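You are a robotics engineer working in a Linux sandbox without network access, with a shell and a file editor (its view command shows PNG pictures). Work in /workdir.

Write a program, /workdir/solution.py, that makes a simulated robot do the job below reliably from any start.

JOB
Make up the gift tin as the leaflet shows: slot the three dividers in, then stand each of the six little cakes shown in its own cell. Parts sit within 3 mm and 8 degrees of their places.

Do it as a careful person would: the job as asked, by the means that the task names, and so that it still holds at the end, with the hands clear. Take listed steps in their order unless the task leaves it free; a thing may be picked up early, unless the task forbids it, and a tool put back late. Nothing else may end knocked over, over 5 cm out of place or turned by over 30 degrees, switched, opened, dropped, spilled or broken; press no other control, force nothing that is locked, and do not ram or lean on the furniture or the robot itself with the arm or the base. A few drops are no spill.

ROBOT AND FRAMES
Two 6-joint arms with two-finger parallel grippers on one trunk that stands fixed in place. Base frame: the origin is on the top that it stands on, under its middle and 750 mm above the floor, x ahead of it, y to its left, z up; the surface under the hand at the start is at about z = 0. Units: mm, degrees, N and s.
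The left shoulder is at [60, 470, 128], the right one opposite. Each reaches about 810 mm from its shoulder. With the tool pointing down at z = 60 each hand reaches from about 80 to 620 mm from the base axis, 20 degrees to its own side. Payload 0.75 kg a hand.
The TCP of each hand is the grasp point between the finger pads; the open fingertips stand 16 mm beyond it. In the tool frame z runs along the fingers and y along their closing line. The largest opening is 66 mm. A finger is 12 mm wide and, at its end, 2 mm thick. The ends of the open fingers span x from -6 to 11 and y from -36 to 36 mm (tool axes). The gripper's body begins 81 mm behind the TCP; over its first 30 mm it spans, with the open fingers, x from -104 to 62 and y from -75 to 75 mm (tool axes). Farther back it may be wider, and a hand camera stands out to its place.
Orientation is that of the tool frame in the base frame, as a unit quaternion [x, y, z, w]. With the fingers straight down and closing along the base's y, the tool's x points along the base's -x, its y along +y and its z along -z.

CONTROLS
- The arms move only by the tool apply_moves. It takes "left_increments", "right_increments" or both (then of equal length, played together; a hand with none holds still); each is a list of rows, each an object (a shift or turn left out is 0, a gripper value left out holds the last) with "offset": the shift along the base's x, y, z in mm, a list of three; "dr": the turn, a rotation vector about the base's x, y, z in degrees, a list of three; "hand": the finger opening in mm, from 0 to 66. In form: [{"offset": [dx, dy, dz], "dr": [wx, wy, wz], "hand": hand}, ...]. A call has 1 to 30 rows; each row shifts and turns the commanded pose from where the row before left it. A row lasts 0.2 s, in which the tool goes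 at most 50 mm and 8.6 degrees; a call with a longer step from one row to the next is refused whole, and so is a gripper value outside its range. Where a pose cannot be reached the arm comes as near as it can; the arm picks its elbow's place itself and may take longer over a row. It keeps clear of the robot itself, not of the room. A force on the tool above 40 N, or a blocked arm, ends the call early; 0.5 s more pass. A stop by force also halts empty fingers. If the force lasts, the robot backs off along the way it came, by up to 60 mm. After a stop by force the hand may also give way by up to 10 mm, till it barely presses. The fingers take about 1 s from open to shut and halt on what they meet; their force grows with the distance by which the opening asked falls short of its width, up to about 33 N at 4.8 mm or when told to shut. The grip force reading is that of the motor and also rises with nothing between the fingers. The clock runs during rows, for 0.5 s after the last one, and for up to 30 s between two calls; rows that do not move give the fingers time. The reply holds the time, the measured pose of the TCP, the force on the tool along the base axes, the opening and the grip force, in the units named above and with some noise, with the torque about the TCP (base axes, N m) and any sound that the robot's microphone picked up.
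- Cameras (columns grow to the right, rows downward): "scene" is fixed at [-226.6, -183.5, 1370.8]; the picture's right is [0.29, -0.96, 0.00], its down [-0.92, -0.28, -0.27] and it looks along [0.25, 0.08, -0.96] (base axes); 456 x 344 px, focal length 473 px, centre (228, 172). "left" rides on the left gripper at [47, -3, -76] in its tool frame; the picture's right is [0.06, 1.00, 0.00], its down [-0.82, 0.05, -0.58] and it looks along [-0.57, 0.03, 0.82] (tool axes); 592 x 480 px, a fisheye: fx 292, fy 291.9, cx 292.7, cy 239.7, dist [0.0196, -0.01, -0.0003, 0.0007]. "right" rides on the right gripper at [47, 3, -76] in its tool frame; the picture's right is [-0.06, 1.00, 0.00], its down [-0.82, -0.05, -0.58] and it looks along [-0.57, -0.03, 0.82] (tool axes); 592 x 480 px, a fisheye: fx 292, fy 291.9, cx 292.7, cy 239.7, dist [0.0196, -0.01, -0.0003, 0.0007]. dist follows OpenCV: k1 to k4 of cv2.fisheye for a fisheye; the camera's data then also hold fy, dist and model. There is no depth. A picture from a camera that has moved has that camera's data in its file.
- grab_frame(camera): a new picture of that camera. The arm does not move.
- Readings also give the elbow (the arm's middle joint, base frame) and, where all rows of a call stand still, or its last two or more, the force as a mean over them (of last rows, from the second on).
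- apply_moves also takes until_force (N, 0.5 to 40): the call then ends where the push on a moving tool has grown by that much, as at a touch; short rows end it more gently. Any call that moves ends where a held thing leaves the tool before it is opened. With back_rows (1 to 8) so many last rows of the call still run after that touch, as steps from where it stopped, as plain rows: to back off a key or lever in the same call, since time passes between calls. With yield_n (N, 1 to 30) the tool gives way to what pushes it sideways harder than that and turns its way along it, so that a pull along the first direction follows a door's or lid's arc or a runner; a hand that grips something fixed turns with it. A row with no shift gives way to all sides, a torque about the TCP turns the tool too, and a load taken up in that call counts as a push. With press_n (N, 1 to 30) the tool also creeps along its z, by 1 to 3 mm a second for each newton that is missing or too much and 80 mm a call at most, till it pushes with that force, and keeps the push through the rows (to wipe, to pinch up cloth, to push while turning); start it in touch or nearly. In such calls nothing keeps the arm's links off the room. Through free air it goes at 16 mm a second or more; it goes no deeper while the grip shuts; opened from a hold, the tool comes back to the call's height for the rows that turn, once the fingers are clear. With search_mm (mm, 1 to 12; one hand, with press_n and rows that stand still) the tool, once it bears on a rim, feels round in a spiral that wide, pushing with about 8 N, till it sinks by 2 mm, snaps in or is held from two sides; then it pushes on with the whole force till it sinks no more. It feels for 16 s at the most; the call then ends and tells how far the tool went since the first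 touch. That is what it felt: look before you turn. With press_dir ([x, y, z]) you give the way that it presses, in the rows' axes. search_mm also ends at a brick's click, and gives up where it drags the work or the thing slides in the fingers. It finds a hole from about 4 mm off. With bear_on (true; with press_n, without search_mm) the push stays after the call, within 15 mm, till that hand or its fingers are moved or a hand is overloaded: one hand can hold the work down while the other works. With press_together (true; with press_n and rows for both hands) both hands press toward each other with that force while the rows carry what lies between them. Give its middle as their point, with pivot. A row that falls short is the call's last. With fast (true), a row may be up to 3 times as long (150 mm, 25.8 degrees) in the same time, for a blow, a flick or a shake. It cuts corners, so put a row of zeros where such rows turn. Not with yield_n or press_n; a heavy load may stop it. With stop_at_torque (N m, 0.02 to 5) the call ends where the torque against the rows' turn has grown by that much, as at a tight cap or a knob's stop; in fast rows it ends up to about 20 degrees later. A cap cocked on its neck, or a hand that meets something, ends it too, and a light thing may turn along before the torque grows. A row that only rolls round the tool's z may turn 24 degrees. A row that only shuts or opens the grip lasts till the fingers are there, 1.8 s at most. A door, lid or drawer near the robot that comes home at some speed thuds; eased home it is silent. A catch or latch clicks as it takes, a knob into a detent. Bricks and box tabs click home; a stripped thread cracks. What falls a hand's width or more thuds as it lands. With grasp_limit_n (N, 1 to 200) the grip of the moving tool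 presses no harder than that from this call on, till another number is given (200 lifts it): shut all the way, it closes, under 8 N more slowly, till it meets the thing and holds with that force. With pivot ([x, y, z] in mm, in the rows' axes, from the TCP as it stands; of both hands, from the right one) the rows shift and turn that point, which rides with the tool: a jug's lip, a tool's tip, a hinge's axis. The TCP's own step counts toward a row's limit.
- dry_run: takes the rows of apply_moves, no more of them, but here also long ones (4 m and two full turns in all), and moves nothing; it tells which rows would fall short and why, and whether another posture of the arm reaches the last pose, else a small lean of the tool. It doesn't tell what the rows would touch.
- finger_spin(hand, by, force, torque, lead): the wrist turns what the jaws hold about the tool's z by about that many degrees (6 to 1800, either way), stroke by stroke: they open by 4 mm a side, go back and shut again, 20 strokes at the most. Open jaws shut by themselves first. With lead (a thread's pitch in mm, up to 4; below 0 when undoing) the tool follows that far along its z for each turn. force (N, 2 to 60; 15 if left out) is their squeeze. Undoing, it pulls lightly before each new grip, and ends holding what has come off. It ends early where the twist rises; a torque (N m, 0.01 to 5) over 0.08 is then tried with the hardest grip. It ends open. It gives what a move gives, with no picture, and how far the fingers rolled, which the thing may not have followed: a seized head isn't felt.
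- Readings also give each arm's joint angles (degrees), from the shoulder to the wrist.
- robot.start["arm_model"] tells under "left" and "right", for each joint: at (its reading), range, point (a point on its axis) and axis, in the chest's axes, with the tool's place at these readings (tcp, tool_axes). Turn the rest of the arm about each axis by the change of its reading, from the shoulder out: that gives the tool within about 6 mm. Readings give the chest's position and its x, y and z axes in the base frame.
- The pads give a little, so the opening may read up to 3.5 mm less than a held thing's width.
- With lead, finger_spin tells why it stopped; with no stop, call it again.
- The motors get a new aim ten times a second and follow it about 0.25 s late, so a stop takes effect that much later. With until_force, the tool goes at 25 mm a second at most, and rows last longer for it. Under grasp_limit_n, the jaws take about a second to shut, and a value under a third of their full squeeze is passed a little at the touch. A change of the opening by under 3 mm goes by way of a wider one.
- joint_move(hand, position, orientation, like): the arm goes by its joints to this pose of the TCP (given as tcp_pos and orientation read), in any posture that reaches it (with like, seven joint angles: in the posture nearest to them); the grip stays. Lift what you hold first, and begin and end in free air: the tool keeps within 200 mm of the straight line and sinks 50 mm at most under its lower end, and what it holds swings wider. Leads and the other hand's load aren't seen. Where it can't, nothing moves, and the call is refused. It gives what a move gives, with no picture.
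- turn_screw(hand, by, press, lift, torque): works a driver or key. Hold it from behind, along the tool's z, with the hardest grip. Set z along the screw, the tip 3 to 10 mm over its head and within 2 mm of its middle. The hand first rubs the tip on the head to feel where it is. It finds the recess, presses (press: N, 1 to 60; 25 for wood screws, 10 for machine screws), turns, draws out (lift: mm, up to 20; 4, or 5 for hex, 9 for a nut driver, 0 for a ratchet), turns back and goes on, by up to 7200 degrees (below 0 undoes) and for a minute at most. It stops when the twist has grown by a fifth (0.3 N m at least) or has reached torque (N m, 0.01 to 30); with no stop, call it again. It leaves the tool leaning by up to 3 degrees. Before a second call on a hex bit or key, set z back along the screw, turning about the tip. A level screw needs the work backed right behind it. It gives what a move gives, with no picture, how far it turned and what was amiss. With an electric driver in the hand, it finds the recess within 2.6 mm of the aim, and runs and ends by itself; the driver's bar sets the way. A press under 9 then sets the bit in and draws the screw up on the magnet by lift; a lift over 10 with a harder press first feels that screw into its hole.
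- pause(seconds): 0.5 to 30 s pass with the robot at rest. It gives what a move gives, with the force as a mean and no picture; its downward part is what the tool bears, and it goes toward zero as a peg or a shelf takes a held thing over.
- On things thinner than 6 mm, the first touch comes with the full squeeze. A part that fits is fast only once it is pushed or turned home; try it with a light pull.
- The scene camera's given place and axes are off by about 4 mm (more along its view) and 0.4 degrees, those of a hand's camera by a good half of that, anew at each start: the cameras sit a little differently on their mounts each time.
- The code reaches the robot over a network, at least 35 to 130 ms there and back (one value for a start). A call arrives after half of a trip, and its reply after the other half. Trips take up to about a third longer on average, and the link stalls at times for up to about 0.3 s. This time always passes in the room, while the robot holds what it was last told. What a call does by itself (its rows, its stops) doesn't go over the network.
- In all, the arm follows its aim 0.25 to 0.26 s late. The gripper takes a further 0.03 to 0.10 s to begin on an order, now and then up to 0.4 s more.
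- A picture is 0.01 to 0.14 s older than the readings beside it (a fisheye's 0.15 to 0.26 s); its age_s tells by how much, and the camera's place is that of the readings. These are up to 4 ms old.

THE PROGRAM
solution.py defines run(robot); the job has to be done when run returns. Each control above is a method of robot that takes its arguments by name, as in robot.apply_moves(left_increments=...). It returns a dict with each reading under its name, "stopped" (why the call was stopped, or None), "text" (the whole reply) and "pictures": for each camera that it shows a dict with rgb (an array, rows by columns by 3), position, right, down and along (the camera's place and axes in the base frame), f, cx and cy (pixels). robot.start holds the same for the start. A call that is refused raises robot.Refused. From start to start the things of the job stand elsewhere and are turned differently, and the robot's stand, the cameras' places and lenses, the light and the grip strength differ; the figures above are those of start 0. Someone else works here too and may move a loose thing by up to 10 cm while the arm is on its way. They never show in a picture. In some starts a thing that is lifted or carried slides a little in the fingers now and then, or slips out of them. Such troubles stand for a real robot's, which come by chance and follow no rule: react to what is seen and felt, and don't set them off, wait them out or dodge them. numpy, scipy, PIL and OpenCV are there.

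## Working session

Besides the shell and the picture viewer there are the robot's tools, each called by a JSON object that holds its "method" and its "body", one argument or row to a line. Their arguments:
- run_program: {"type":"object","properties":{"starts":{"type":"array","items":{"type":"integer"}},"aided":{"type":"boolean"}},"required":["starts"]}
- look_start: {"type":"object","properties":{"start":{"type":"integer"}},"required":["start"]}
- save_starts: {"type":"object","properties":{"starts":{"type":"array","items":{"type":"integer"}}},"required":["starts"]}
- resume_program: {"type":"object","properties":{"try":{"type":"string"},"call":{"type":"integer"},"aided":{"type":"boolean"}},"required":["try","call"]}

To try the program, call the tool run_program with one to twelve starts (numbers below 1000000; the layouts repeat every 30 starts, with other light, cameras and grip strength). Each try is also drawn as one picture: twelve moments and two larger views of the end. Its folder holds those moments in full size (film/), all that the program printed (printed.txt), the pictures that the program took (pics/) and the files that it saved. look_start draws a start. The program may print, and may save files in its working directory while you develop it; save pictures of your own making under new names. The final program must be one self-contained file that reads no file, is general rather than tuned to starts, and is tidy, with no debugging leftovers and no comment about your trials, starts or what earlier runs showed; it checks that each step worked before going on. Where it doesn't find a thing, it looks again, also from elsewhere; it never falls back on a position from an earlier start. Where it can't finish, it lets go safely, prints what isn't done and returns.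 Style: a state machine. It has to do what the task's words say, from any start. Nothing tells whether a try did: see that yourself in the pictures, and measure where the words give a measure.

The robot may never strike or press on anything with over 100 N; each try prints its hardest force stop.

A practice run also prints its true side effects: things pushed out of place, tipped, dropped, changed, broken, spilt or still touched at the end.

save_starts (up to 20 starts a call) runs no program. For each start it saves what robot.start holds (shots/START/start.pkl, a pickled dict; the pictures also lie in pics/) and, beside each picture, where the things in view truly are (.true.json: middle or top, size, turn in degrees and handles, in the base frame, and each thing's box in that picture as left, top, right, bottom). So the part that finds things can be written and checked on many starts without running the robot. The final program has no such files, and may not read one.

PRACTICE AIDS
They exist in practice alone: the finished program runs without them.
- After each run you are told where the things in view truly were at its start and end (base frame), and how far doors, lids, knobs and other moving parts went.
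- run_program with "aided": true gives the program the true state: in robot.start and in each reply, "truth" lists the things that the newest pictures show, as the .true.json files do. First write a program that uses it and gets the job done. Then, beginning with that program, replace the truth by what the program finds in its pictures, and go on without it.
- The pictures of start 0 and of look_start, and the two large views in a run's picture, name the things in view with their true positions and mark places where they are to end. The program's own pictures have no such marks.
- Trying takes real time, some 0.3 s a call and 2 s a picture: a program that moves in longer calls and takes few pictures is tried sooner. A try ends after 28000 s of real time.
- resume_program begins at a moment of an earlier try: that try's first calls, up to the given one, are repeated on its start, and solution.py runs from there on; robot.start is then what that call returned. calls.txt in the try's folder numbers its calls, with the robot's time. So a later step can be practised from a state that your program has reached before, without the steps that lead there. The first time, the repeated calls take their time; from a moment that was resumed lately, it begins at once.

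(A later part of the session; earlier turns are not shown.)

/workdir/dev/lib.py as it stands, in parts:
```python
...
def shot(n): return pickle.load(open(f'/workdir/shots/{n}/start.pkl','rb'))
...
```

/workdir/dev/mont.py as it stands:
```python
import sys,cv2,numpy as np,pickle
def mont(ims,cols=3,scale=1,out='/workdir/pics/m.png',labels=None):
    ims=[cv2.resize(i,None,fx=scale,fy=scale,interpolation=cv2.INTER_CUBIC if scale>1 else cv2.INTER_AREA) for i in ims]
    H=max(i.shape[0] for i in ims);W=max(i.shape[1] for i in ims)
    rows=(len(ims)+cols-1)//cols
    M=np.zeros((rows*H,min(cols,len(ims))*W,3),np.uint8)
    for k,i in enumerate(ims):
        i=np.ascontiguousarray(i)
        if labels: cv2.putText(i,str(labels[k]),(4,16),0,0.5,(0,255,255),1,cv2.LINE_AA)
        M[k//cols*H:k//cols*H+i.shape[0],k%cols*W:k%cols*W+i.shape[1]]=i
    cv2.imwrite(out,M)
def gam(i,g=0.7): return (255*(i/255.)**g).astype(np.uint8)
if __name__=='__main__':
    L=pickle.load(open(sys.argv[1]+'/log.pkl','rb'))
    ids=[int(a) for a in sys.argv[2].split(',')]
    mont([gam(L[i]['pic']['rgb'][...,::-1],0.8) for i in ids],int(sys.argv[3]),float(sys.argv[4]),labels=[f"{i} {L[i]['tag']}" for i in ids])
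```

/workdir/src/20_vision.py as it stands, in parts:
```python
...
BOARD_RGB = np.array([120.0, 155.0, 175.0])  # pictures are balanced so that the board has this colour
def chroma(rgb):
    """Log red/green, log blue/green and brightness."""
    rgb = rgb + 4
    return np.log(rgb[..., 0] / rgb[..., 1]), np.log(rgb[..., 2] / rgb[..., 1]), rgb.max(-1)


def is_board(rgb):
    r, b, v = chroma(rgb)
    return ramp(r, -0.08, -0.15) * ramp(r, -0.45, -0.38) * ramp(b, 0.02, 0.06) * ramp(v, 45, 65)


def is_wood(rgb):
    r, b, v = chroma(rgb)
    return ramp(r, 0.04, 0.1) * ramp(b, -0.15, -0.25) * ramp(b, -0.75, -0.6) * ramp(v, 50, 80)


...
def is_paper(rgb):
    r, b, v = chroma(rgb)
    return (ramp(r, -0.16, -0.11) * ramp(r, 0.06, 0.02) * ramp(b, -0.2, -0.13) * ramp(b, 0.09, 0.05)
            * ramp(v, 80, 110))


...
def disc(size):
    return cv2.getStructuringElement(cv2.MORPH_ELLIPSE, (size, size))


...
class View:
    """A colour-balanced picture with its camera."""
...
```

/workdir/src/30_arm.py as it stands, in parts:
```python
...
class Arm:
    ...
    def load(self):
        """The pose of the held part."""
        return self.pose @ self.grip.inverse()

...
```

{"method": "run_program", "body": {
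  "starts": [300,301,302,303,304,305,306,307,308,309]
}}

```text
start 300: the program ran to its end; ended at 916 s after 418 calls; force stops 0; side effects: none; picture: runs/044_start300/film.png
truly, at the start (base frame, mm): long divider middle [190.0, 120.0, 21.0], turned -180.0 degrees; short divider middle [190.0, 170.0, 21.0], turned -180.0 degrees; short divider middle [190.0, 220.0, 21.0], turned -180.0 degrees; pink fondant cake middle [91.0, -248.0, 24.0], turned 2.0 degrees; chocolate truffle middle [35.0, -137.0, 18.0], turned 28.0 degrees; green macaron middle [262.0, -256.0, 23.0], turned 81.0 degrees; lemon fondant cake middle [262.0, -322.0, 24.0], turned 90.0 degrees; raspberry dome middle [194.0, -193.0, 24.0], turned 165.0 degrees; coconut ball middle [188.0, -253.0, 25.0], turned -17.0 degrees; apricot dome middle [262.0, -190.0, 24.0], turned 72.0 degrees; purple macaron middle [118.0, -190.0, 23.0], turned 90.0 degrees; gift tin leaflet middle [451.0, -47.0, 133.0], turned -95.0 degrees; gift tin middle [190.0, -45.0, 22.0], turned -90.0 degrees; blue pastry board middle [190.0, -45.0, 9.0], turned -90.0 degrees
truly, at the end (base frame, mm): long divider middle [193.0, -40.0, 25.0], turned 91.0 degrees; short divider middle [193.0, -70.0, 25.0], turned 1.0 degrees; short divider middle [192.0, -11.0, 25.0], turned -179.0 degrees; pink fondant cake middle [221.0, 19.0, 28.0], turned -88.0 degrees; chocolate truffle middle [223.0, -40.0, 29.0], turned -117.0 degrees; green macaron middle [223.0, -100.0, 27.0], turned -9.0 degrees; lemon fondant cake middle [162.0, 19.0, 28.0], turned 90.0 degrees; raspberry dome middle [163.0, -41.0, 28.0], turned 105.0 degrees; coconut ball middle [164.0, -100.0, 29.0], turned -123.0 degrees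; apricot dome middle [262.0, -190.0, 24.0], turned 72.0 degrees; purple macaron middle [118.0, -190.0, 23.0], turned 90.0 degrees; gift tin leaflet middle [451.0, -47.0, 133.0], turned -95.0 degrees; gift tin middle [193.0, -41.0, 22.0], turned -89.0 degrees; blue pastry board middle [190.0, -45.0, 9.0], turned -90.0 degrees
truly, parts that move: light switch rocker turns from -7 (shut) to 7 (open) degrees: 7 at the start, 7 to 7 on the way, 7 at the end
The gift tin is made up.

start 301: the program ran to its end; ended at 1126 s after 498 calls; force stops 0; side effects: none; picture: runs/044_start301/film.png
truly, at the start (base frame, mm): long divider middle [190.0, 170.0, 21.0], turned -180.0 degrees; short divider middle [190.0, 220.0, 21.0], turned -180.0 degrees; short divider middle [190.0, 270.0, 21.0], turned -180.0 degrees; pink fondant cake middle [204.0, -203.0, 24.0], turned -56.0 degrees; chocolate truffle middle [63.0, -169.0, 25.0], turned -105.0 degrees; green macaron middle [262.0, -206.0, 23.0], turned 81.0 degrees; lemon fondant cake middle [262.0, -272.0, 24.0], turned 90.0 degrees; raspberry dome middle [84.0, -67.0, 24.0], turned -94.0 degrees; coconut ball middle [190.0, -272.0, 25.0], turned 99.0 degrees; gift tin leaflet middle [453.0, 59.0, 133.0], turned -92.0 degrees; gift tin middle [190.0, 5.0, 22.0], turned -90.0 degrees; blue pastry board middle [190.0, 5.0, 9.0], turned -90.0 degrees; apricot dome middle [262.0, -140.0, 24.0], turned 72.0 degrees; purple macaron middle [118.0, -140.0, 23.0], turned 90.0 degrees
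truly, at the end (base frame, mm): long divider middle [193.0, 1.0, 25.0], turned 89.0 degrees; short divider middle [193.0, -28.0, 25.0], turned 179.0 degrees; short divider middle [193.0, 30.0, 25.0], turned 179.0 degrees; pink fondant cake middle [224.0, 61.0, 28.0], turned -90.0 degrees; chocolate truffle middle [223.0, 0.0, 29.0], turned -135.0 degrees; green macaron middle [221.0, -59.0, 27.0], turned -10.0 degrees; lemon fondant cake middle [164.0, 61.0, 28.0], turned 90.0 degrees; raspberry dome middle [164.0, 2.0, 28.0], turned 175.0 degrees; coconut ball middle [163.0, -57.0, 29.0], turned 123.0 degrees; apricot dome middle [262.0, -140.0, 24.0], turned 72.0 degrees; purple macaron middle [118.0, -140.0, 23.0], turned 90.0 degrees; gift tin leaflet middle [453.0, 59.0, 133.0], turned -92.0 degrees
truly, parts that move: light switch rocker turns from -7 (shut) to 7 (open) degrees: 7 at the start, 7 to 7 on the way, 7 at the end
read_leaflet: the leaflet can't be read
read_leaflet: the leaflet can't be read
read_leaflet: the leaflet can't be read
The gift tin is made up.

start 302: the program ran to its end; ended at 869 s after 399 calls; force stops 0; side effects: none; picture: runs/044_start302/film.png
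truly, at the start (base frame, mm): long divider middle [290.0, 170.0, 21.0], turned -180.0 degrees; short divider middle [290.0, 220.0, 21.0], turned -180.0 degrees; short divider middle [290.0, 270.0, 21.0], turned -180.0 degrees; pink fondant cake middle [92.0, -85.0, 16.0], turned 102.0 degrees; chocolate truffle middle [304.0, -183.0, 25.0], turned 12.0 degrees; green macaron middle [193.0, -3.0, 23.0], turned 158.0 degrees; lemon fondant cake middle [362.0, -272.0, 24.0], turned 90.0 degrees; raspberry dome middle [274.0, -124.0, 24.0], turned -92.0 degrees; coconut ball middle [395.0, -26.0, 25.0], turned -5.0 degrees; apricot dome middle [362.0, -140.0, 24.0], turned 72.0 degrees; purple macaron middle [218.0, -140.0, 23.0], turned 90.0 degrees; gift tin middle [290.0, 5.0, 22.0], turned -90.0 degrees; blue pastry board middle [290.0, 5.0, 9.0], turned -90.0 degrees; gift tin leaflet middle [570.0, -23.0, 133.0], turned -92.0 degrees
truly, at the end (base frame, mm): long divider middle [293.0, 0.0, 25.0], turned 90.0 degrees; short divider middle [293.0, -29.0, 25.0], turned -180.0 degrees; short divider middle [293.0, 30.0, 25.0], turned -180.0 degrees; pink fondant cake middle [322.0, 61.0, 28.0], turned 87.0 degrees; chocolate truffle middle [323.0, 2.0, 29.0], turned -11.0 degrees; green macaron middle [322.0, -59.0, 27.0], turned 99.0 degrees; lemon fondant cake middle [262.0, 60.0, 28.0], turned 91.0 degrees; raspberry dome middle [264.0, 2.0, 28.0], turned 148.0 degrees; coconut ball middle [264.0, -58.0, 29.0], turned 56.0 degrees; apricot dome middle [362.0, -140.0, 24.0], turned 72.0 degrees; purple macaron middle [218.0, -140.0, 23.0], turned 90.0 degrees
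pick: the lemon fondant is no longer where it was
The gift tin is made up.

start 303: the program ran to its end; ended at 924 s after 401 calls; force stops 0; side effects: none; picture: runs/044_start303/film.png
truly, at the start (base frame, mm): long divider middle [190.0, 170.0, 21.0], turned -180.0 degrees; short divider middle [190.0, 220.0, 21.0], turned -180.0 degrees; short divider middle [190.0, 270.0, 21.0], turned -180.0 degrees; pink fondant cake middle [118.0, -272.0, 24.0], turned 108.0 degrees; chocolate truffle middle [89.0, -211.0, 25.0], turned -179.0 degrees; green macaron middle [199.0, -204.0, 23.0], turned -114.0 degrees; lemon fondant cake middle [262.0, -272.0, 24.0], turned 90.0 degrees; raspberry dome middle [-60.0, -75.0, 16.0], turned 60.0 degrees; coconut ball middle [24.0, -83.0, 16.0], turned 94.0 degrees; gift tin leaflet middle [454.0, 96.0, 133.0], turned -95.0 degrees; apricot dome middle [262.0, -140.0, 24.0], turned 72.0 degrees; gift tin middle [190.0, 5.0, 22.0], turned -90.0 degrees; blue pastry board middle [190.0, 5.0, 9.0], turned -90.0 degrees; purple macaron middle [118.0, -140.0, 23.0], turned 90.0 degrees
truly, at the end (base frame, mm): long divider middle [188.0, 5.0, 25.0], turned 90.0 degrees; short divider middle [188.0, -24.0, 25.0], turned 180.0 degrees; short divider middle [189.0, 35.0, 25.0], turned 180.0 degrees; pink fondant cake middle [218.0, 63.0, 28.0], turned 91.0 degrees; chocolate truffle middle [218.0, 7.0, 29.0], turned 14.0 degrees; green macaron middle [218.0, -55.0, 27.0], turned 141.0 degrees; lemon fondant cake middle [159.0, 64.0, 28.0], turned 90.0 degrees; raspberry dome middle [158.0, 4.0, 28.0], turned 90.0 degrees; coconut ball middle [159.0, -53.0, 29.0], turned -39.0 degrees; apricot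 dome middle [262.0, -140.0, 24.0], turned 72.0 degrees; purple macaron middle [118.0, -140.0, 23.0], turned 90.0 degrees; gift tin leaflet middle [454.0, 96.0, 133.0], turned -95.0 degrees
truly, parts that move: light switch rocker turns from -7 (shut) to 7 (open) degrees: 7 at the start, 7 to 7 on the way, 7 at the end
pick: the chocolate truffle is no longer where it was
The gift tin is made up.

start 304: the program ran to its end; ended at 867 s after 365 calls; force stops 0; side effects: none; picture: runs/044_start304/film.png
truly, at the start (base frame, mm): long divider middle [190.0, 170.0, 21.0], turned -180.0 degrees; short divider middle [190.0, 220.0, 21.0], turned -180.0 degrees; short divider middle [190.0, 270.0, 21.0], turned -180.0 degrees; pink fondant cake middle [182.0, -200.0, 24.0], turned -161.0 degrees; chocolate truffle middle [110.0, -210.0, 25.0], turned -159.0 degrees; green macaron middle [301.0, -198.0, 23.0], turned 0.0 degrees; lemon fondant cake middle [262.0, -272.0, 24.0], turned 90.0 degrees; raspberry dome middle [28.0, -146.0, 14.0], turned 31.0 degrees; coconut ball middle [190.0, -272.0, 25.0], turned 99.0 degrees; gift tin leaflet middle [469.0, 59.0, 133.0], turned -88.0 degrees; gift tin middle [190.0, 5.0, 22.0], turned -90.0 degrees; blue pastry board middle [190.0, 5.0, 9.0], turned -90.0 degrees; apricot dome middle [262.0, -140.0, 24.0], turned 72.0 degrees; purple macaron middle [118.0, -140.0, 23.0], turned 90.0 degrees
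truly, at the end (base frame, mm): long divider middle [190.0, 8.0, 25.0], turned 90.0 degrees; short divider middle [190.0, -22.0, 25.0], turned 180.0 degrees; short divider middle [190.0, 37.0, 25.0], turned 180.0 degrees; pink fondant cake middle [220.0, 66.0, 28.0], turned 90.0 degrees; chocolate truffle middle [220.0, 8.0, 29.0], turned 78.0 degrees; green macaron middle [220.0, -51.0, 27.0], turned -90.0 degrees; lemon fondant cake middle [162.0, 66.0, 28.0], turned 90.0 degrees; raspberry dome middle [162.0, 8.0, 28.0], turned 124.0 degrees; coconut ball middle [161.0, -51.0, 29.0], turned -96.0 degrees; apricot dome middle [262.0, -140.0, 24.0], turned 72.0 degrees; purple macaron middle [118.0, -140.0, 23.0], turned 90.0 degrees; gift tin leaflet middle [469.0, 59.0, 133.0], turned -88.0 degrees
truly, parts that move: light switch rocker turns from -7 (shut) to 7 (open) degrees: 7 at the start, 7 to 7 on the way, 7 at the end
The gift tin is made up.

start 305: the program ran to its end; ended at 808 s after 369 calls; force stops 0; side effects: none; picture: runs/044_start305/film.png
truly, at the start (base frame, mm): long divider middle [190.0, 170.0, 21.0], turned -180.0 degrees; short divider middle [190.0, 220.0, 21.0], turned -180.0 degrees; short divider middle [190.0, 270.0, 21.0], turned -180.0 degrees; pink fondant cake middle [293.0, -46.0, 24.0], turned 119.0 degrees; chocolate truffle middle [295.0, 29.0, 25.0], turned 20.0 degrees; green macaron middle [262.0, -206.0, 23.0], turned 81.0 degrees; lemon fondant cake middle [204.0, -200.0, 24.0], turned -158.0 degrees; raspberry dome middle [69.0, -104.0, 24.0], turned 87.0 degrees; coconut ball middle [190.0, -272.0, 25.0], turned 99.0 degrees; gift tin leaflet middle [457.0, 64.0, 133.0],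 turned -87.0 degrees; apricot dome middle [262.0, -140.0, 24.0], turned 72.0 degrees; gift tin middle [190.0, 5.0, 22.0], turned -90.0 degrees; blue pastry board middle [190.0, 5.0, 9.0], turned -90.0 degrees; purple macaron middle [118.0, -140.0, 23.0], turned 90.0 degrees
truly, at the end (base frame, mm): long divider middle [190.0, 7.0, 25.0], turned 90.0 degrees; short divider middle [190.0, -22.0, 25.0], turned 180.0 degrees; short divider middle [190.0, 37.0, 25.0], turned 180.0 degrees; pink fondant cake middle [219.0, 67.0, 28.0], turned 90.0 degrees; chocolate truffle middle [219.0, 7.0, 29.0], turned 20.0 degrees; green macaron middle [220.0, -51.0, 27.0], turned -10.0 degrees; lemon fondant cake middle [161.0, 67.0, 28.0], turned -89.0 degrees; raspberry dome middle [160.0, 8.0, 28.0], turned 87.0 degrees; coconut ball middle [161.0, -52.0, 29.0], turned 123.0 degrees; apricot dome middle [262.0, -140.0, 24.0], turned 72.0 degrees; purple macaron middle [118.0, -140.0, 23.0], turned 90.0 degrees; gift tin leaflet middle [457.0, 64.0, 133.0], turned -87.0 degrees
truly, parts that move: light switch rocker turns from -7 (shut) to 7 (open) degrees: 7 at the start, 7 to 7 on the way, 7 at the end
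The gift tin is made up.

start 306: the program ran to its end; ended at 783 s after 348 calls; force stops 0; side effects: none; picture: runs/044_start306/film.png
truly, at the start (base frame, mm): long divider middle [290.0, 170.0, 21.0], turned -180.0 degrees; short divider middle [290.0, 220.0, 21.0], turned -180.0 degrees; short divider middle [290.0, 270.0, 21.0], turned -180.0 degrees; pink fondant cake middle [283.0, -197.0, 24.0], turned 112.0 degrees; chocolate truffle middle [196.0, -20.0, 25.0], turned 95.0 degrees; green macaron middle [399.0, -76.0, 23.0], turned 172.0 degrees; lemon fondant cake middle [389.0, -11.0, 24.0], turned 143.0 degrees; raspberry dome middle [107.0, -136.0, 16.0], turned -75.0 degrees; coconut ball middle [181.0, -79.0, 25.0], turned -82.0 degrees; apricot dome middle [362.0, -140.0, 24.0], turned 72.0 degrees; gift tin middle [290.0, 5.0, 22.0], turned -90.0 degrees; blue pastry board middle [290.0, 5.0, 9.0], turned -90.0 degrees; purple macaron middle [218.0, -140.0, 23.0], turned 90.0 degrees; gift tin leaflet middle [545.0, 70.0, 133.0], turned -88.0 degrees
truly, at the end (base frame, mm): long divider middle [290.0, 7.0, 25.0], turned 90.0 degrees; short divider middle [290.0, -23.0, 25.0], turned -180.0 degrees; short divider middle [290.0, 36.0, 25.0], turned -180.0 degrees; pink fondant cake middle [320.0, 67.0, 28.0], turned 90.0 degrees; chocolate truffle middle [319.0, 8.0, 29.0], turned 35.0 degrees; green macaron middle [320.0, -51.0, 27.0], turned 82.0 degrees; lemon fondant cake middle [261.0, 67.0, 28.0], turned -90.0 degrees; raspberry dome middle [261.0, 7.0, 28.0], turned 149.0 degrees; coconut ball middle [261.0, -51.0, 29.0], turned 146.0 degrees; purple macaron middle [218.0, -140.0, 23.0], turned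 90.0 degrees; apricot dome middle [362.0, -140.0, 24.0], turned 72.0 degrees
The gift tin is made up.

start 307: the program ran to its end; ended at 806 s after 387 calls; force stops 0; side effects: none; picture: runs/044_start307/film.png
truly, at the start (base frame, mm): long divider middle [340.0, 120.0, 21.0], turned -180.0 degrees; short divider middle [340.0, 170.0, 21.0], turned -180.0 degrees; short divider middle [340.0, 220.0, 21.0], turned -180.0 degrees; pink fondant cake middle [268.0, -322.0, 24.0], turned 108.0 degrees; chocolate truffle middle [340.0, -190.0, 25.0], turned 81.0 degrees; green macaron middle [195.0, -125.0, 19.0], turned -140.0 degrees; lemon fondant cake middle [87.0, -114.0, 16.0], turned 8.0 degrees; raspberry dome middle [307.0, -250.0, 24.0], turned 56.0 degrees; coconut ball middle [340.0, -322.0, 25.0], turned 99.0 degrees; gift tin middle [340.0, -45.0, 22.0], turned -90.0 degrees; blue pastry board middle [340.0, -45.0, 9.0], turned -90.0 degrees; apricot dome middle [412.0, -190.0, 24.0], turned 72.0 degrees; purple macaron middle [268.0, -190.0, 23.0], turned 90.0 degrees; gift tin leaflet middle [600.0, -71.0, 133.0], turned -91.0 degrees
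truly, at the end (base frame, mm): long divider middle [341.0, -43.0, 25.0], turned 90.0 degrees; short divider middle [341.0, -73.0, 25.0], turned 0.0 degrees; short divider middle [341.0, -13.0, 25.0], turned -180.0 degrees; pink fondant cake middle [372.0, 16.0, 28.0], turned -88.0 degrees; chocolate truffle middle [371.0, -43.0, 29.0], turned -11.0 degrees; green macaron middle [370.0, -102.0, 27.0], turned 53.0 degrees; lemon fondant cake middle [310.0, 16.0, 28.0], turned -89.0 degrees; raspberry dome middle [311.0, -42.0, 28.0], turned -34.0 degrees; coconut ball middle [311.0, -102.0, 29.0], turned 159.0 degrees; purple macaron middle [268.0, -190.0, 23.0], turned 90.0 degrees; apricot dome middle [412.0, -190.0, 24.0], turned 72.0 degrees; gift tin middle [341.0, -43.0, 22.0], turned -90.0 degrees; blue pastry board middle [340.0, -45.0, 9.0], turned -90.0 degrees
truly, parts that move: light switch rocker turns from -7 (shut) to 7 (open) degrees: 7 at the start, 7 to 7 on the way, 7 at the end
The gift tin is made up.

start 308: the program ran to its end; ended at 925 s after 425 calls; force stops 0; side effects: none; picture: runs/044_start308/film.png
truly, at the start (base frame, mm): long divider middle [240.0, 70.0, 21.0], turned -180.0 degrees; short divider middle [240.0, 120.0, 21.0], turned -180.0 degrees; short divider middle [240.0, 170.0, 21.0], turned -180.0 degrees; pink fondant cake middle [221.0, -280.0, 24.0], turned 102.0 degrees; chocolate truffle middle [79.0, -195.0, 16.0], turned 91.0 degrees; green macaron middle [347.0, -303.0, 23.0], turned 175.0 degrees; lemon fondant cake middle [312.0, -372.0, 24.0], turned 90.0 degrees; raspberry dome middle [96.0, -307.0, 20.0], turned 47.0 degrees; coconut ball middle [240.0, -372.0, 25.0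], turned 99.0 degrees; apricot dome middle [312.0, -240.0, 24.0], turned 72.0 degrees; purple macaron middle [168.0, -240.0, 23.0], turned 90.0 degrees; gift tin middle [240.0, -95.0, 22.0], turned -90.0 degrees; gift tin leaflet middle [500.0, -87.0, 133.0], turned -93.0 degrees; blue pastry board middle [240.0, -95.0, 9.0], turned -90.0 degrees
truly, at the end (base frame, mm): long divider middle [240.0, -98.0, 25.0], turned 90.0 degrees; short divider middle [241.0, -127.0, 25.0], turned -180.0 degrees; short divider middle [240.0, -68.0, 25.0], turned 0.0 degrees; pink fondant cake middle [270.0, -39.0, 28.0], turned 91.0 degrees; chocolate truffle middle [270.0, -98.0, 29.0], turned -147.0 degrees; green macaron middle [270.0, -157.0, 27.0], turned 180.0 degrees; lemon fondant cake middle [212.0, -40.0, 28.0], turned 90.0 degrees; raspberry dome middle [211.0, -99.0, 28.0], turned -35.0 degrees; coconut ball middle [211.0, -158.0, 29.0], turned 115.0 degrees; apricot dome middle [312.0, -240.0, 24.0], turned 72.0 degrees; purple macaron middle [168.0, -240.0, 23.0], turned 90.0 degrees; gift tin middle [241.0, -98.0, 22.0], turned -90.0 degrees; blue pastry board middle [240.0, -95.0, 9.0], turned -90.0 degrees; gift tin leaflet middle [500.0, -87.0, 133.0], turned -93.0 degrees
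truly, parts that move: light switch rocker turns from -7 (shut) to 7 (open) degrees: 7 at the start, 7 to 7 on the way, 7 at the end
carry: right arm: stopped in row 10 (right hand): the held thing left the tool; the commanded pose is now the measured one
The gift tin is made up.

start 309: the program ran to its end; ended at 851 s after 383 calls; force stops 0; side effects: none; picture: runs/044_start309/film.png
truly, at the start (base frame, mm): long divider middle [190.0, 170.0, 21.0], turned -180.0 degrees; short divider middle [190.0, 220.0, 21.0], turned -180.0 degrees; short divider middle [190.0, 270.0, 21.0], turned -180.0 degrees; pink fondant cake middle [-45.0, -163.0, 16.0], turned 149.0 degrees; chocolate truffle middle [44.0, -99.0, 20.0], turned -61.0 degrees; green macaron middle [276.0, -196.0, 23.0], turned 107.0 degrees; lemon fondant cake middle [262.0, -272.0, 24.0], turned 90.0 degrees; raspberry dome middle [207.0, -200.0, 24.0], turned 82.0 degrees; coconut ball middle [173.0, -125.0, 25.0], turned -138.0 degrees; apricot dome middle [262.0, -140.0, 24.0], turned 72.0 degrees; gift tin leaflet middle [456.0, -19.0, 133.0], turned -91.0 degrees; gift tin middle [190.0, 5.0, 22.0], turned -90.0 degrees; purple macaron middle [118.0, -140.0, 23.0], turned 90.0 degrees; blue pastry board middle [190.0, 5.0, 9.0], turned -90.0 degrees
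truly, at the end (base frame, mm): long divider middle [191.0, 2.0, 25.0], turned 90.0 degrees; short divider middle [191.0, -28.0, 25.0], turned 180.0 degrees; short divider middle [192.0, 32.0, 25.0], turned 180.0 degrees; pink fondant cake middle [221.0, 61.0, 28.0], turned 91.0 degrees; chocolate truffle middle [220.0, 1.0, 29.0], turned 133.0 degrees; green macaron middle [221.0, -57.0, 27.0], turned -2.0 degrees; lemon fondant cake middle [161.0, 60.0, 28.0], turned 91.0 degrees; raspberry dome middle [162.0, 2.0, 28.0], turned -114.0 degrees; coconut ball middle [162.0, -57.0, 29.0], turned -101.0 degrees; apricot dome middle [262.0, -140.0, 24.0], turned 72.0 degrees; purple macaron middle [118.0, -140.0, 23.0], turned 90.0 degrees
truly, parts that move: light switch rocker turns from -7 (shut) to 7 (open) degrees: 7 at the start, 7 to 7 on the way, 7 at the end
pick: the green macaron is no longer where it was
The gift tin is made up.
```

```bash
cd /workdir; ls runs/044_start301 runs/044_start301/film; ls runs/044_start301/pics | head -70 | tr '\n' ' '; cat runs/044_start301/printed.txt | head -20; head -5 runs/044_start301/calls.txt | cut -c1-200
```

```text
runs/044_start301:
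calls.txt
film
film.png
pics
printed.txt
solution.py

runs/044_start301/film:
00_0s.png
01_41s.png
02_85s.png
03_136s.png
04_192s.png
05_248s.png
06_352s.png
07_449s.png
08_624s.png
09_862s.png
10_963s.png
11_1126s.png
000_left.json 000_left.png 000_right.json 000_right.png 000_scene.json 000_scene.png 002_left.json 002_left.png 005_right.json 005_right.png 006_scene.json 006_scene.png 008_left.json 008_left.png 011_left.json 011_left.png 013_left.json 013_left.png 018_right.json 018_right.png 021_right.json 021_right.png 023_right.json 023_right.png 029_left.json 029_left.png 033_right.json 033_right.png 037_left.json 037_left.png 039_left.json 039_left.png 041_right.json 041_right.png 042_scene.json 042_scene.png 044_left.json 044_left.png 047_left.json 047_left.png 049_left.json 049_left.png 053_right.json 053_right.png 056_right.json 056_right.png 058_right.json 058_right.png 063_left.json 063_left.png 067_right.json 067_right.png 071_left.json 071_left.png 073_left.json 073_left.png 075_right.json 075_right.png 076_scene.json 076_scene.png 078_left.json 078_left.png 080_left.json 080_left.png 083_left.json 083_left.png 087_right.json 087_right.png 089_right.json 089_right.png read_leaflet: the leaflet can't be read
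read_leaflet: the leaflet can't be read
read_leaflet: the leaflet can't be read
The gift tin is made up.
1 3.2 s apply_moves
2 3.2 s grab_frame
3 5.4 s apply_moves
4 5.5 s grab_frame
5 5.6 s grab_frame
```

```bash
cd /workdir && cat runs/044_start301/pics/029_left.json; ls runs/044_start301/pics/*.png | sed -n 36,62p | xargs -n1 basename | tr '\n' ' '; python - <<'E'
exec(open("/workdir/dev/lib.py").read())
fs=sorted(glob.glob('/workdir/runs/044_start301/pics/*.png'))[3:]
mont([cv2.imread(fs[k]) for k in (9,10,11,45,46,47)],3)
E
```

```text
{"position": [183.6, 57.3, 184.7], "right": [-0.1377, 0.9903, -0.0182], "down": [0.432, 0.0767, 0.8986], "along": [0.8913, 0.1159, -0.4384], "f": 292.0, "cx": 292.7, "cy": 239.7, "fy": 291.9, "dist": [0.0196, -0.01, -0.0003, 0.0007], "model": "fisheye", "age_s": 0.226}091_right.png 096_left.png 099_right.png 103_left.png 105_left.png 107_right.png 108_scene.png 110_left.png 112_left.png 114_left.png 118_right.png 120_right.png 122_right.png 126_left.png 130_right.png 132_right.png 136_left.png 139_left.png 144_left.png 153_left.png 154_right.png 157_left.png 158_right.png 162_left.png 163_right.png 166_left.png 167_right.png 
```

View /workdir/pics/m.png

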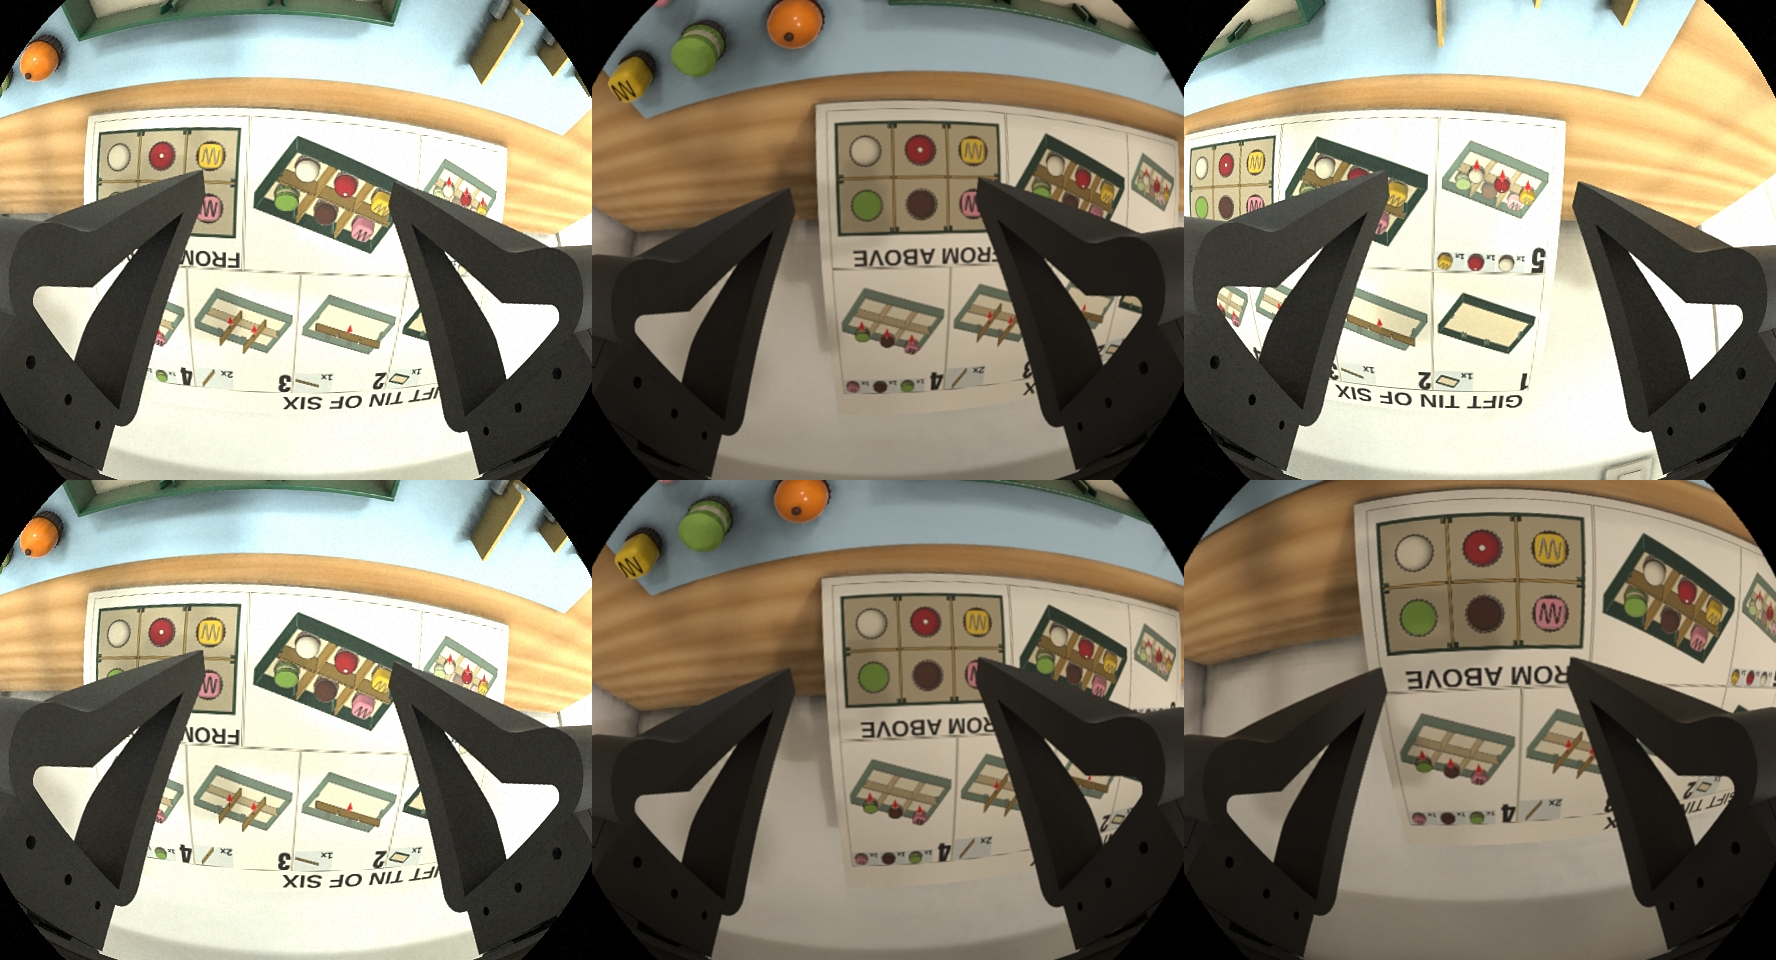

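{"method": "save_starts", "body": {
  "starts": [100,101,102,103,104,105,106,107,108,109,110,111,112,113,114,115,116,117,118,119]
}}

```text
shots/100: start.pkl, pics/000_scene.true.json, pics/000_right.true.json, pics/000_left.true.json
shots/101: start.pkl, pics/000_scene.true.json, pics/000_right.true.json, pics/000_left.true.json
shots/102: start.pkl, pics/000_scene.true.json, pics/000_right.true.json, pics/000_left.true.json
shots/103: start.pkl, pics/000_scene.true.json, pics/000_right.true.json, pics/000_left.true.json
shots/104: start.pkl, pics/000_scene.true.json, pics/000_right.true.json, pics/000_left.true.json
shots/105: start.pkl, pics/000_scene.true.json, pics/000_right.true.json, pics/000_left.true.json
shots/106: start.pkl, pics/000_scene.true.json, pics/000_right.true.json, pics/000_left.true.json
shots/107: start.pkl, pics/000_scene.true.json, pics/000_right.true.json, pics/000_left.true.json
shots/108: start.pkl, pics/000_scene.true.json, pics/000_right.true.json, pics/000_left.true.json
shots/109: start.pkl, pics/000_scene.true.json, pics/000_right.true.json, pics/000_left.true.json
shots/110: start.pkl, pics/000_scene.true.json, pics/000_right.true.json, pics/000_left.true.json
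shots/111: start.pkl, pics/000_scene.true.json, pics/000_right.true.json, pics/000_left.true.json
shots/112: start.pkl, pics/000_scene.true.json, pics/000_right.true.json, pics/000_left.true.json
shots/113: start.pkl, pics/000_scene.true.json, pics/000_right.true.json, pics/000_left.true.json
shots/114: start.pkl, pics/000_scene.true.json, pics/000_right.true.json, pics/000_left.true.json
shots/115: start.pkl, pics/000_scene.true.json, pics/000_right.true.json, pics/000_left.true.json
shots/116: start.pkl, pics/000_scene.true.json, pics/000_right.true.json, pics/000_left.true.json
shots/117: start.pkl, pics/000_scene.true.json, pics/000_right.true.json, pics/000_left.true.json
shots/118: start.pkl, pics/000_scene.true.json, pics/000_right.true.json, pics/000_left.true.json
shots/119: start.pkl, pics/000_scene.true.json, pics/000_right.true.json, pics/000_left.true.json
```

{"method": "save_starts", "body": {
  "starts": [120,121,122,123,124,125,126,127,128,129,130,131,132,133,134,135,136,137,138,139]
}}

```text
shots/120: start.pkl, pics/000_scene.true.json, pics/000_right.true.json, pics/000_left.true.json
shots/121: start.pkl, pics/000_scene.true.json, pics/000_right.true.json, pics/000_left.true.json
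shots/122: start.pkl, pics/000_scene.true.json, pics/000_right.true.json, pics/000_left.true.json
shots/123: start.pkl, pics/000_scene.true.json, pics/000_right.true.json, pics/000_left.true.json
shots/124: start.pkl, pics/000_scene.true.json, pics/000_right.true.json, pics/000_left.true.json
shots/125: start.pkl, pics/000_scene.true.json, pics/000_right.true.json, pics/000_left.true.json
shots/126: start.pkl, pics/000_scene.true.json, pics/000_right.true.json, pics/000_left.true.json
shots/127: start.pkl, pics/000_scene.true.json, pics/000_right.true.json, pics/000_left.true.json
shots/128: start.pkl, pics/000_scene.true.json, pics/000_right.true.json, pics/000_left.true.json
shots/129: start.pkl, pics/000_scene.true.json, pics/000_right.true.json, pics/000_left.true.json
shots/130: start.pkl, pics/000_scene.true.json, pics/000_right.true.json, pics/000_left.true.json
shots/131: start.pkl, pics/000_scene.true.json, pics/000_right.true.json, pics/000_left.true.json
shots/132: start.pkl, pics/000_scene.true.json, pics/000_right.true.json, pics/000_left.true.json
shots/133: start.pkl, pics/000_scene.true.json, pics/000_right.true.json, pics/000_left.true.json
shots/134: start.pkl, pics/000_scene.true.json, pics/000_right.true.json, pics/000_left.true.json
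shots/135: start.pkl, pics/000_scene.true.json, pics/000_right.true.json, pics/000_left.true.json
shots/136: start.pkl, pics/000_scene.true.json, pics/000_right.true.json, pics/000_left.true.json
shots/137: start.pkl, pics/000_scene.true.json, pics/000_right.true.json, pics/000_left.true.json
shots/138: start.pkl, pics/000_scene.true.json, pics/000_right.true.json, pics/000_left.true.json
shots/139: start.pkl, pics/000_scene.true.json, pics/000_right.true.json, pics/000_left.true.json
```

{"method": "save_starts", "body": {
  "starts": [140,141,142,143,144,145,146,147,148,149,150,151,152,153,154,155,156,157,158,301]
}}

```text
shots/140: start.pkl, pics/000_scene.true.json, pics/000_right.true.json, pics/000_left.true.json
shots/141: start.pkl, pics/000_scene.true.json, pics/000_right.true.json, pics/000_left.true.json
shots/142: start.pkl, pics/000_scene.true.json, pics/000_right.true.json, pics/000_left.true.json
shots/143: start.pkl, pics/000_scene.true.json, pics/000_right.true.json, pics/000_left.true.json
shots/144: start.pkl, pics/000_scene.true.json, pics/000_right.true.json, pics/000_left.true.json
shots/145: start.pkl, pics/000_scene.true.json, pics/000_right.true.json, pics/000_left.true.json
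shots/146: start.pkl, pics/000_scene.true.json, pics/000_right.true.json, pics/000_left.true.json
shots/147: start.pkl, pics/000_scene.true.json, pics/000_right.true.json, pics/000_left.true.json
shots/148: start.pkl, pics/000_scene.true.json, pics/000_right.true.json, pics/000_left.true.json
shots/149: start.pkl, pics/000_scene.true.json, pics/000_right.true.json, pics/000_left.true.json
shots/150: start.pkl, pics/000_scene.true.json, pics/000_right.true.json, pics/000_left.true.json
shots/151: start.pkl, pics/000_scene.true.json, pics/000_right.true.json, pics/000_left.true.json
shots/152: start.pkl, pics/000_scene.true.json, pics/000_right.true.json, pics/000_left.true.json
shots/153: start.pkl, pics/000_scene.true.json, pics/000_right.true.json, pics/000_left.true.json
shots/154: start.pkl, pics/000_scene.true.json, pics/000_right.true.json, pics/000_left.true.json
shots/155: start.pkl, pics/000_scene.true.json, pics/000_right.true.json, pics/000_left.true.json
shots/156: start.pkl, pics/000_scene.true.json, pics/000_right.true.json, pics/000_left.true.json
shots/157: start.pkl, pics/000_scene.true.json, pics/000_right.true.json, pics/000_left.true.json
shots/158: start.pkl, pics/000_scene.true.json, pics/000_right.true.json, pics/000_left.true.json
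shots/301: start.pkl, pics/000_scene.true.json, pics/000_right.true.json, pics/000_left.true.json
```

```bash
cd /workdir && cat > dev/t_expo.py <<'E'
exec(open("/workdir/dev/lib.py").read())
import os
R=[]
for n in sorted(int(d) for d in os.listdir('/workdir/shots')):
    s=shot(n)
    for c in ('left','right','scene'):
        p=s['pictures'][c];v=View(p);raw=np.asarray(p['rgb']).astype(np.float32)
        b=BOARD_RGB/v.gain;m=cv2.erode((is_board(v.smooth)>.5).astype(np.uint8),disc(9))>0
        noise=np.std((v.rgb-cv2.GaussianBlur(v.rgb,(0,0),2))[m]) if m.any() else 0
        g=v.rgb[...,1];g1=cv2.GaussianBlur(g,(0,0),.6);g2=cv2.GaussianBlur(g,(0,0),2)
        G=lambda a:np.hypot(*np.gradient(a));sharp=np.percentile(G(g1),99.7)/np.percentile(G(g2),99.7)
        R.append((n,c,b[1],np.log(b[0]/b[1]),np.log(b[2]/b[1]),(raw.max(-1)>=250).mean(),noise,sharp,raw[100:400,100:500].mean()))
for cams in (('left','right'),('scene',)):
  A=[r for r in R if r[1] in cams]
  print(cams)
  for k,name in enumerate(('boardG','r','b','clip','noise','sharp','mean'),2):
    S=sorted(A,key=lambda r:r[k]);f=lambda r:'%d%s:%.3g'%(r[0],r[1][0],r[k])
    print(' ',name,' '.join(map(f,S[:6])),'| med %.3g |'%S[len(S)//2][k],' '.join(map(f,S[-9:])))
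print([r for r in R if r[0]==301])
E
python dev/t_expo.py
```

```text
('left', 'right')
  boardG 38r:110 153l:117 21r:123 1l:125 107r:126 10l:126 | med 153 | 134r:184 128r:185 125l:186 133r:188 33r:189 8l:191 132l:192 112r:209 301l:236
  r 117l:-0.25 151r:-0.244 148l:-0.24 123l:-0.229 107l:-0.228 137r:-0.225 | med -0.156 | 129r:-0.0904 1r:-0.089 17l:-0.0873 10r:-0.0848 15l:-0.083 27r:-0.0754 17r:-0.0709 153r:-0.0578 142r:-0.0384
  b 124r:-0.0223 17r:-0.0205 17l:-0.0141 109l:-0.00326 125l:0.00407 125r:0.00469 | med 0.0676 | 107l:0.127 151r:0.13 37l:0.131 117l:0.132 106r:0.134 115r:0.145 37r:0.146 140r:0.146 123l:0.163
  clip 0r:0 1r:0 2r:0 3l:0 4l:0 4r:0 | med 0 | 128r:0.00188 142r:0.00215 36l:0.00221 132l:0.00338 152r:0.00541 129r:0.00563 112r:0.00755 125l:0.0287 301l:0.365
  noise 22l:1.42 103l:1.42 149r:1.42 11l:1.45 6l:1.45 120l:1.52 | med 2.01 | 21l:2.91 1r:2.99 117r:2.99 121r:3 38r:3.03 14r:3.06 142l:3.06 117l:3.09 4r:4.85
  sharp 148l:1.63 141l:1.63 153l:1.66 20r:1.67 156l:1.67 148r:1.68 | med 2.05 | 39r:2.39 103r:2.4 125r:2.41 119l:2.41 135r:2.43 9r:2.46 100r:2.49 146r:2.49 112r:2.49
  mean 38r:65.2 107r:78.4 301r:78.6 31r:79.3 17r:79.4 153r:79.4 | med 106 | 106l:126 135l:127 155l:128 112l:130 25l:133 132l:134 125l:135 36l:141 301l:169
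('scene',)
  boardG 20s:103 127s:111 122s:113 116s:113 157s:113 123s:114 | med 131 | 17s:157 24s:158 36s:161 125s:162 155s:165 33s:169 133s:173 129s:175 39s:178
  r 107s:-0.288 33s:-0.241 133s:-0.228 3s:-0.226 19s:-0.222 149s:-0.219 | med -0.155 | 38s:-0.115 106s:-0.11 15s:-0.109 110s:-0.108 124s:-0.107 27s:-0.101 9s:-0.0947 155s:-0.0845 132s:-0.0815
  b 17s:0.00229 124s:0.00501 9s:0.0137 5s:0.0196 34s:0.0196 11s:0.0208 | med 0.0743 | 115s:0.129 117s:0.131 106s:0.132 149s:0.133 123s:0.136 147s:0.138 33s:0.141 140s:0.142 107s:0.15
  clip 1s:0 7s:0 20s:0 28s:0 35s:0 36s:0 | med 3.19e-05 | 25s:0.000331 30s:0.000363 155s:0.000402 9s:0.00044 17s:0.000631 11s:0.00101 39s:0.00169 133s:0.00305 129s:0.017
  noise 152s:1.56 126s:1.64 147s:1.71 35s:2.01 7s:2.01 11s:2.07 | med 3.06 | 106s:4.2 30s:4.24 150s:4.31 37s:4.36 125s:4.38 140s:4.74 301s:5.16 29s:5.34 121s:8.59
  sharp 144s:2.23 127s:2.26 102s:2.28 103s:2.28 152s:2.29 150s:2.29 | med 2.62 | 16s:2.95 158s:2.98 5s:2.99 3s:3.01 15s:3.01 120s:3.02 113s:3.11 139s:3.17 26s:3.2
  mean 20s:79 149s:80.7 116s:85.6 140s:85.7 154s:87 8s:87.7 | med 102 | 33s:124 30s:125 129s:126 128s:127 134s:127 155s:133 24s:133 133s:137 39s:141
[(301, 'left', np.float64(236.0800018310547), np.float64(-0.16146299923432061), np.float64(0.024271017201172158), np.float64(0.36529420045045047), np.float32(2.3173647), np.float32(2.3249934), np.float32(168.55295)), (301, 'right', np.float64(126.63999938964844), np.float64(-0.09885402326114918), np.float64(0.008805109874231583), np.float64(0.0), np.float32(2.2194586), np.float32(2.0077355), np.float32(78.58845)), (301, 'scene', np.float64(129.8000030517578), np.float64(-0.14678190941543592), np.float64(0.023752601929558297), np.float64(0.0001784985720114239), np.float32(5.160235), np.float32(2.8751726), np.float32(97.74042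))]
```

```bash
cd /workdir && cat > dev/t_clip.py <<'E'
exec(open("/workdir/dev/lib.py").read())
def pic(f):
    p=json.load(open(f+'.json'));p['rgb']=cv2.imread(f+'.png')[...,::-1];return p
D='/workdir/runs/044_start301/pics/'
g=View(pic(D+'008_left')).gain;print(g,BOARD_RGB/g)
ims=[]
for n in ('008_left','029_left','037_left','139_left','153_left','162_left'):
    v=View(pic(D+n),g);print(n,v.gain,'paper',pic(D+n)['rgb'][125,350],np.array(chroma(v.smooth[125,350])),is_paper(v.smooth[125,350]))
    ims.append(cv2.imread(D+n+'.png'));ims.append((np.dstack([is_board(v.smooth),is_paper(v.smooth),is_wood(v.smooth)])*255).astype(np.uint8))
mont([cv2.resize(i,None,fx=.75,fy=.75,interpolation=cv2.INTER_AREA) for i in ims],4)
E
python dev/t_clip.py
```

```text
[0.63 0.69 0.77] [190.16 223.62 228.48]
008_left [0.58 0.64 0.7 ] paper [175 199 199] [ -0.2    0.09 136.8 ] 0.0
029_left [0.56 0.61 0.68] paper [255 255 250] [ -0.09   0.07 166.22] 0.44064617
037_left [0.56 0.61 0.68] paper [234 233 215] [ -0.09   0.05 159.72] 1.0
139_left [0.62 0.69 0.76] paper [58 68 63] [-0.21  0.06 56.5 ] 0.0
153_left [0.56 0.62 0.68] paper [254 249 206] [ -0.07  -0.09 157.58] 1.0
162_left [0.58 0.63 0.7 ] paper [252 243 199] [ -0.05  -0.09 156.08] 1.0
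```

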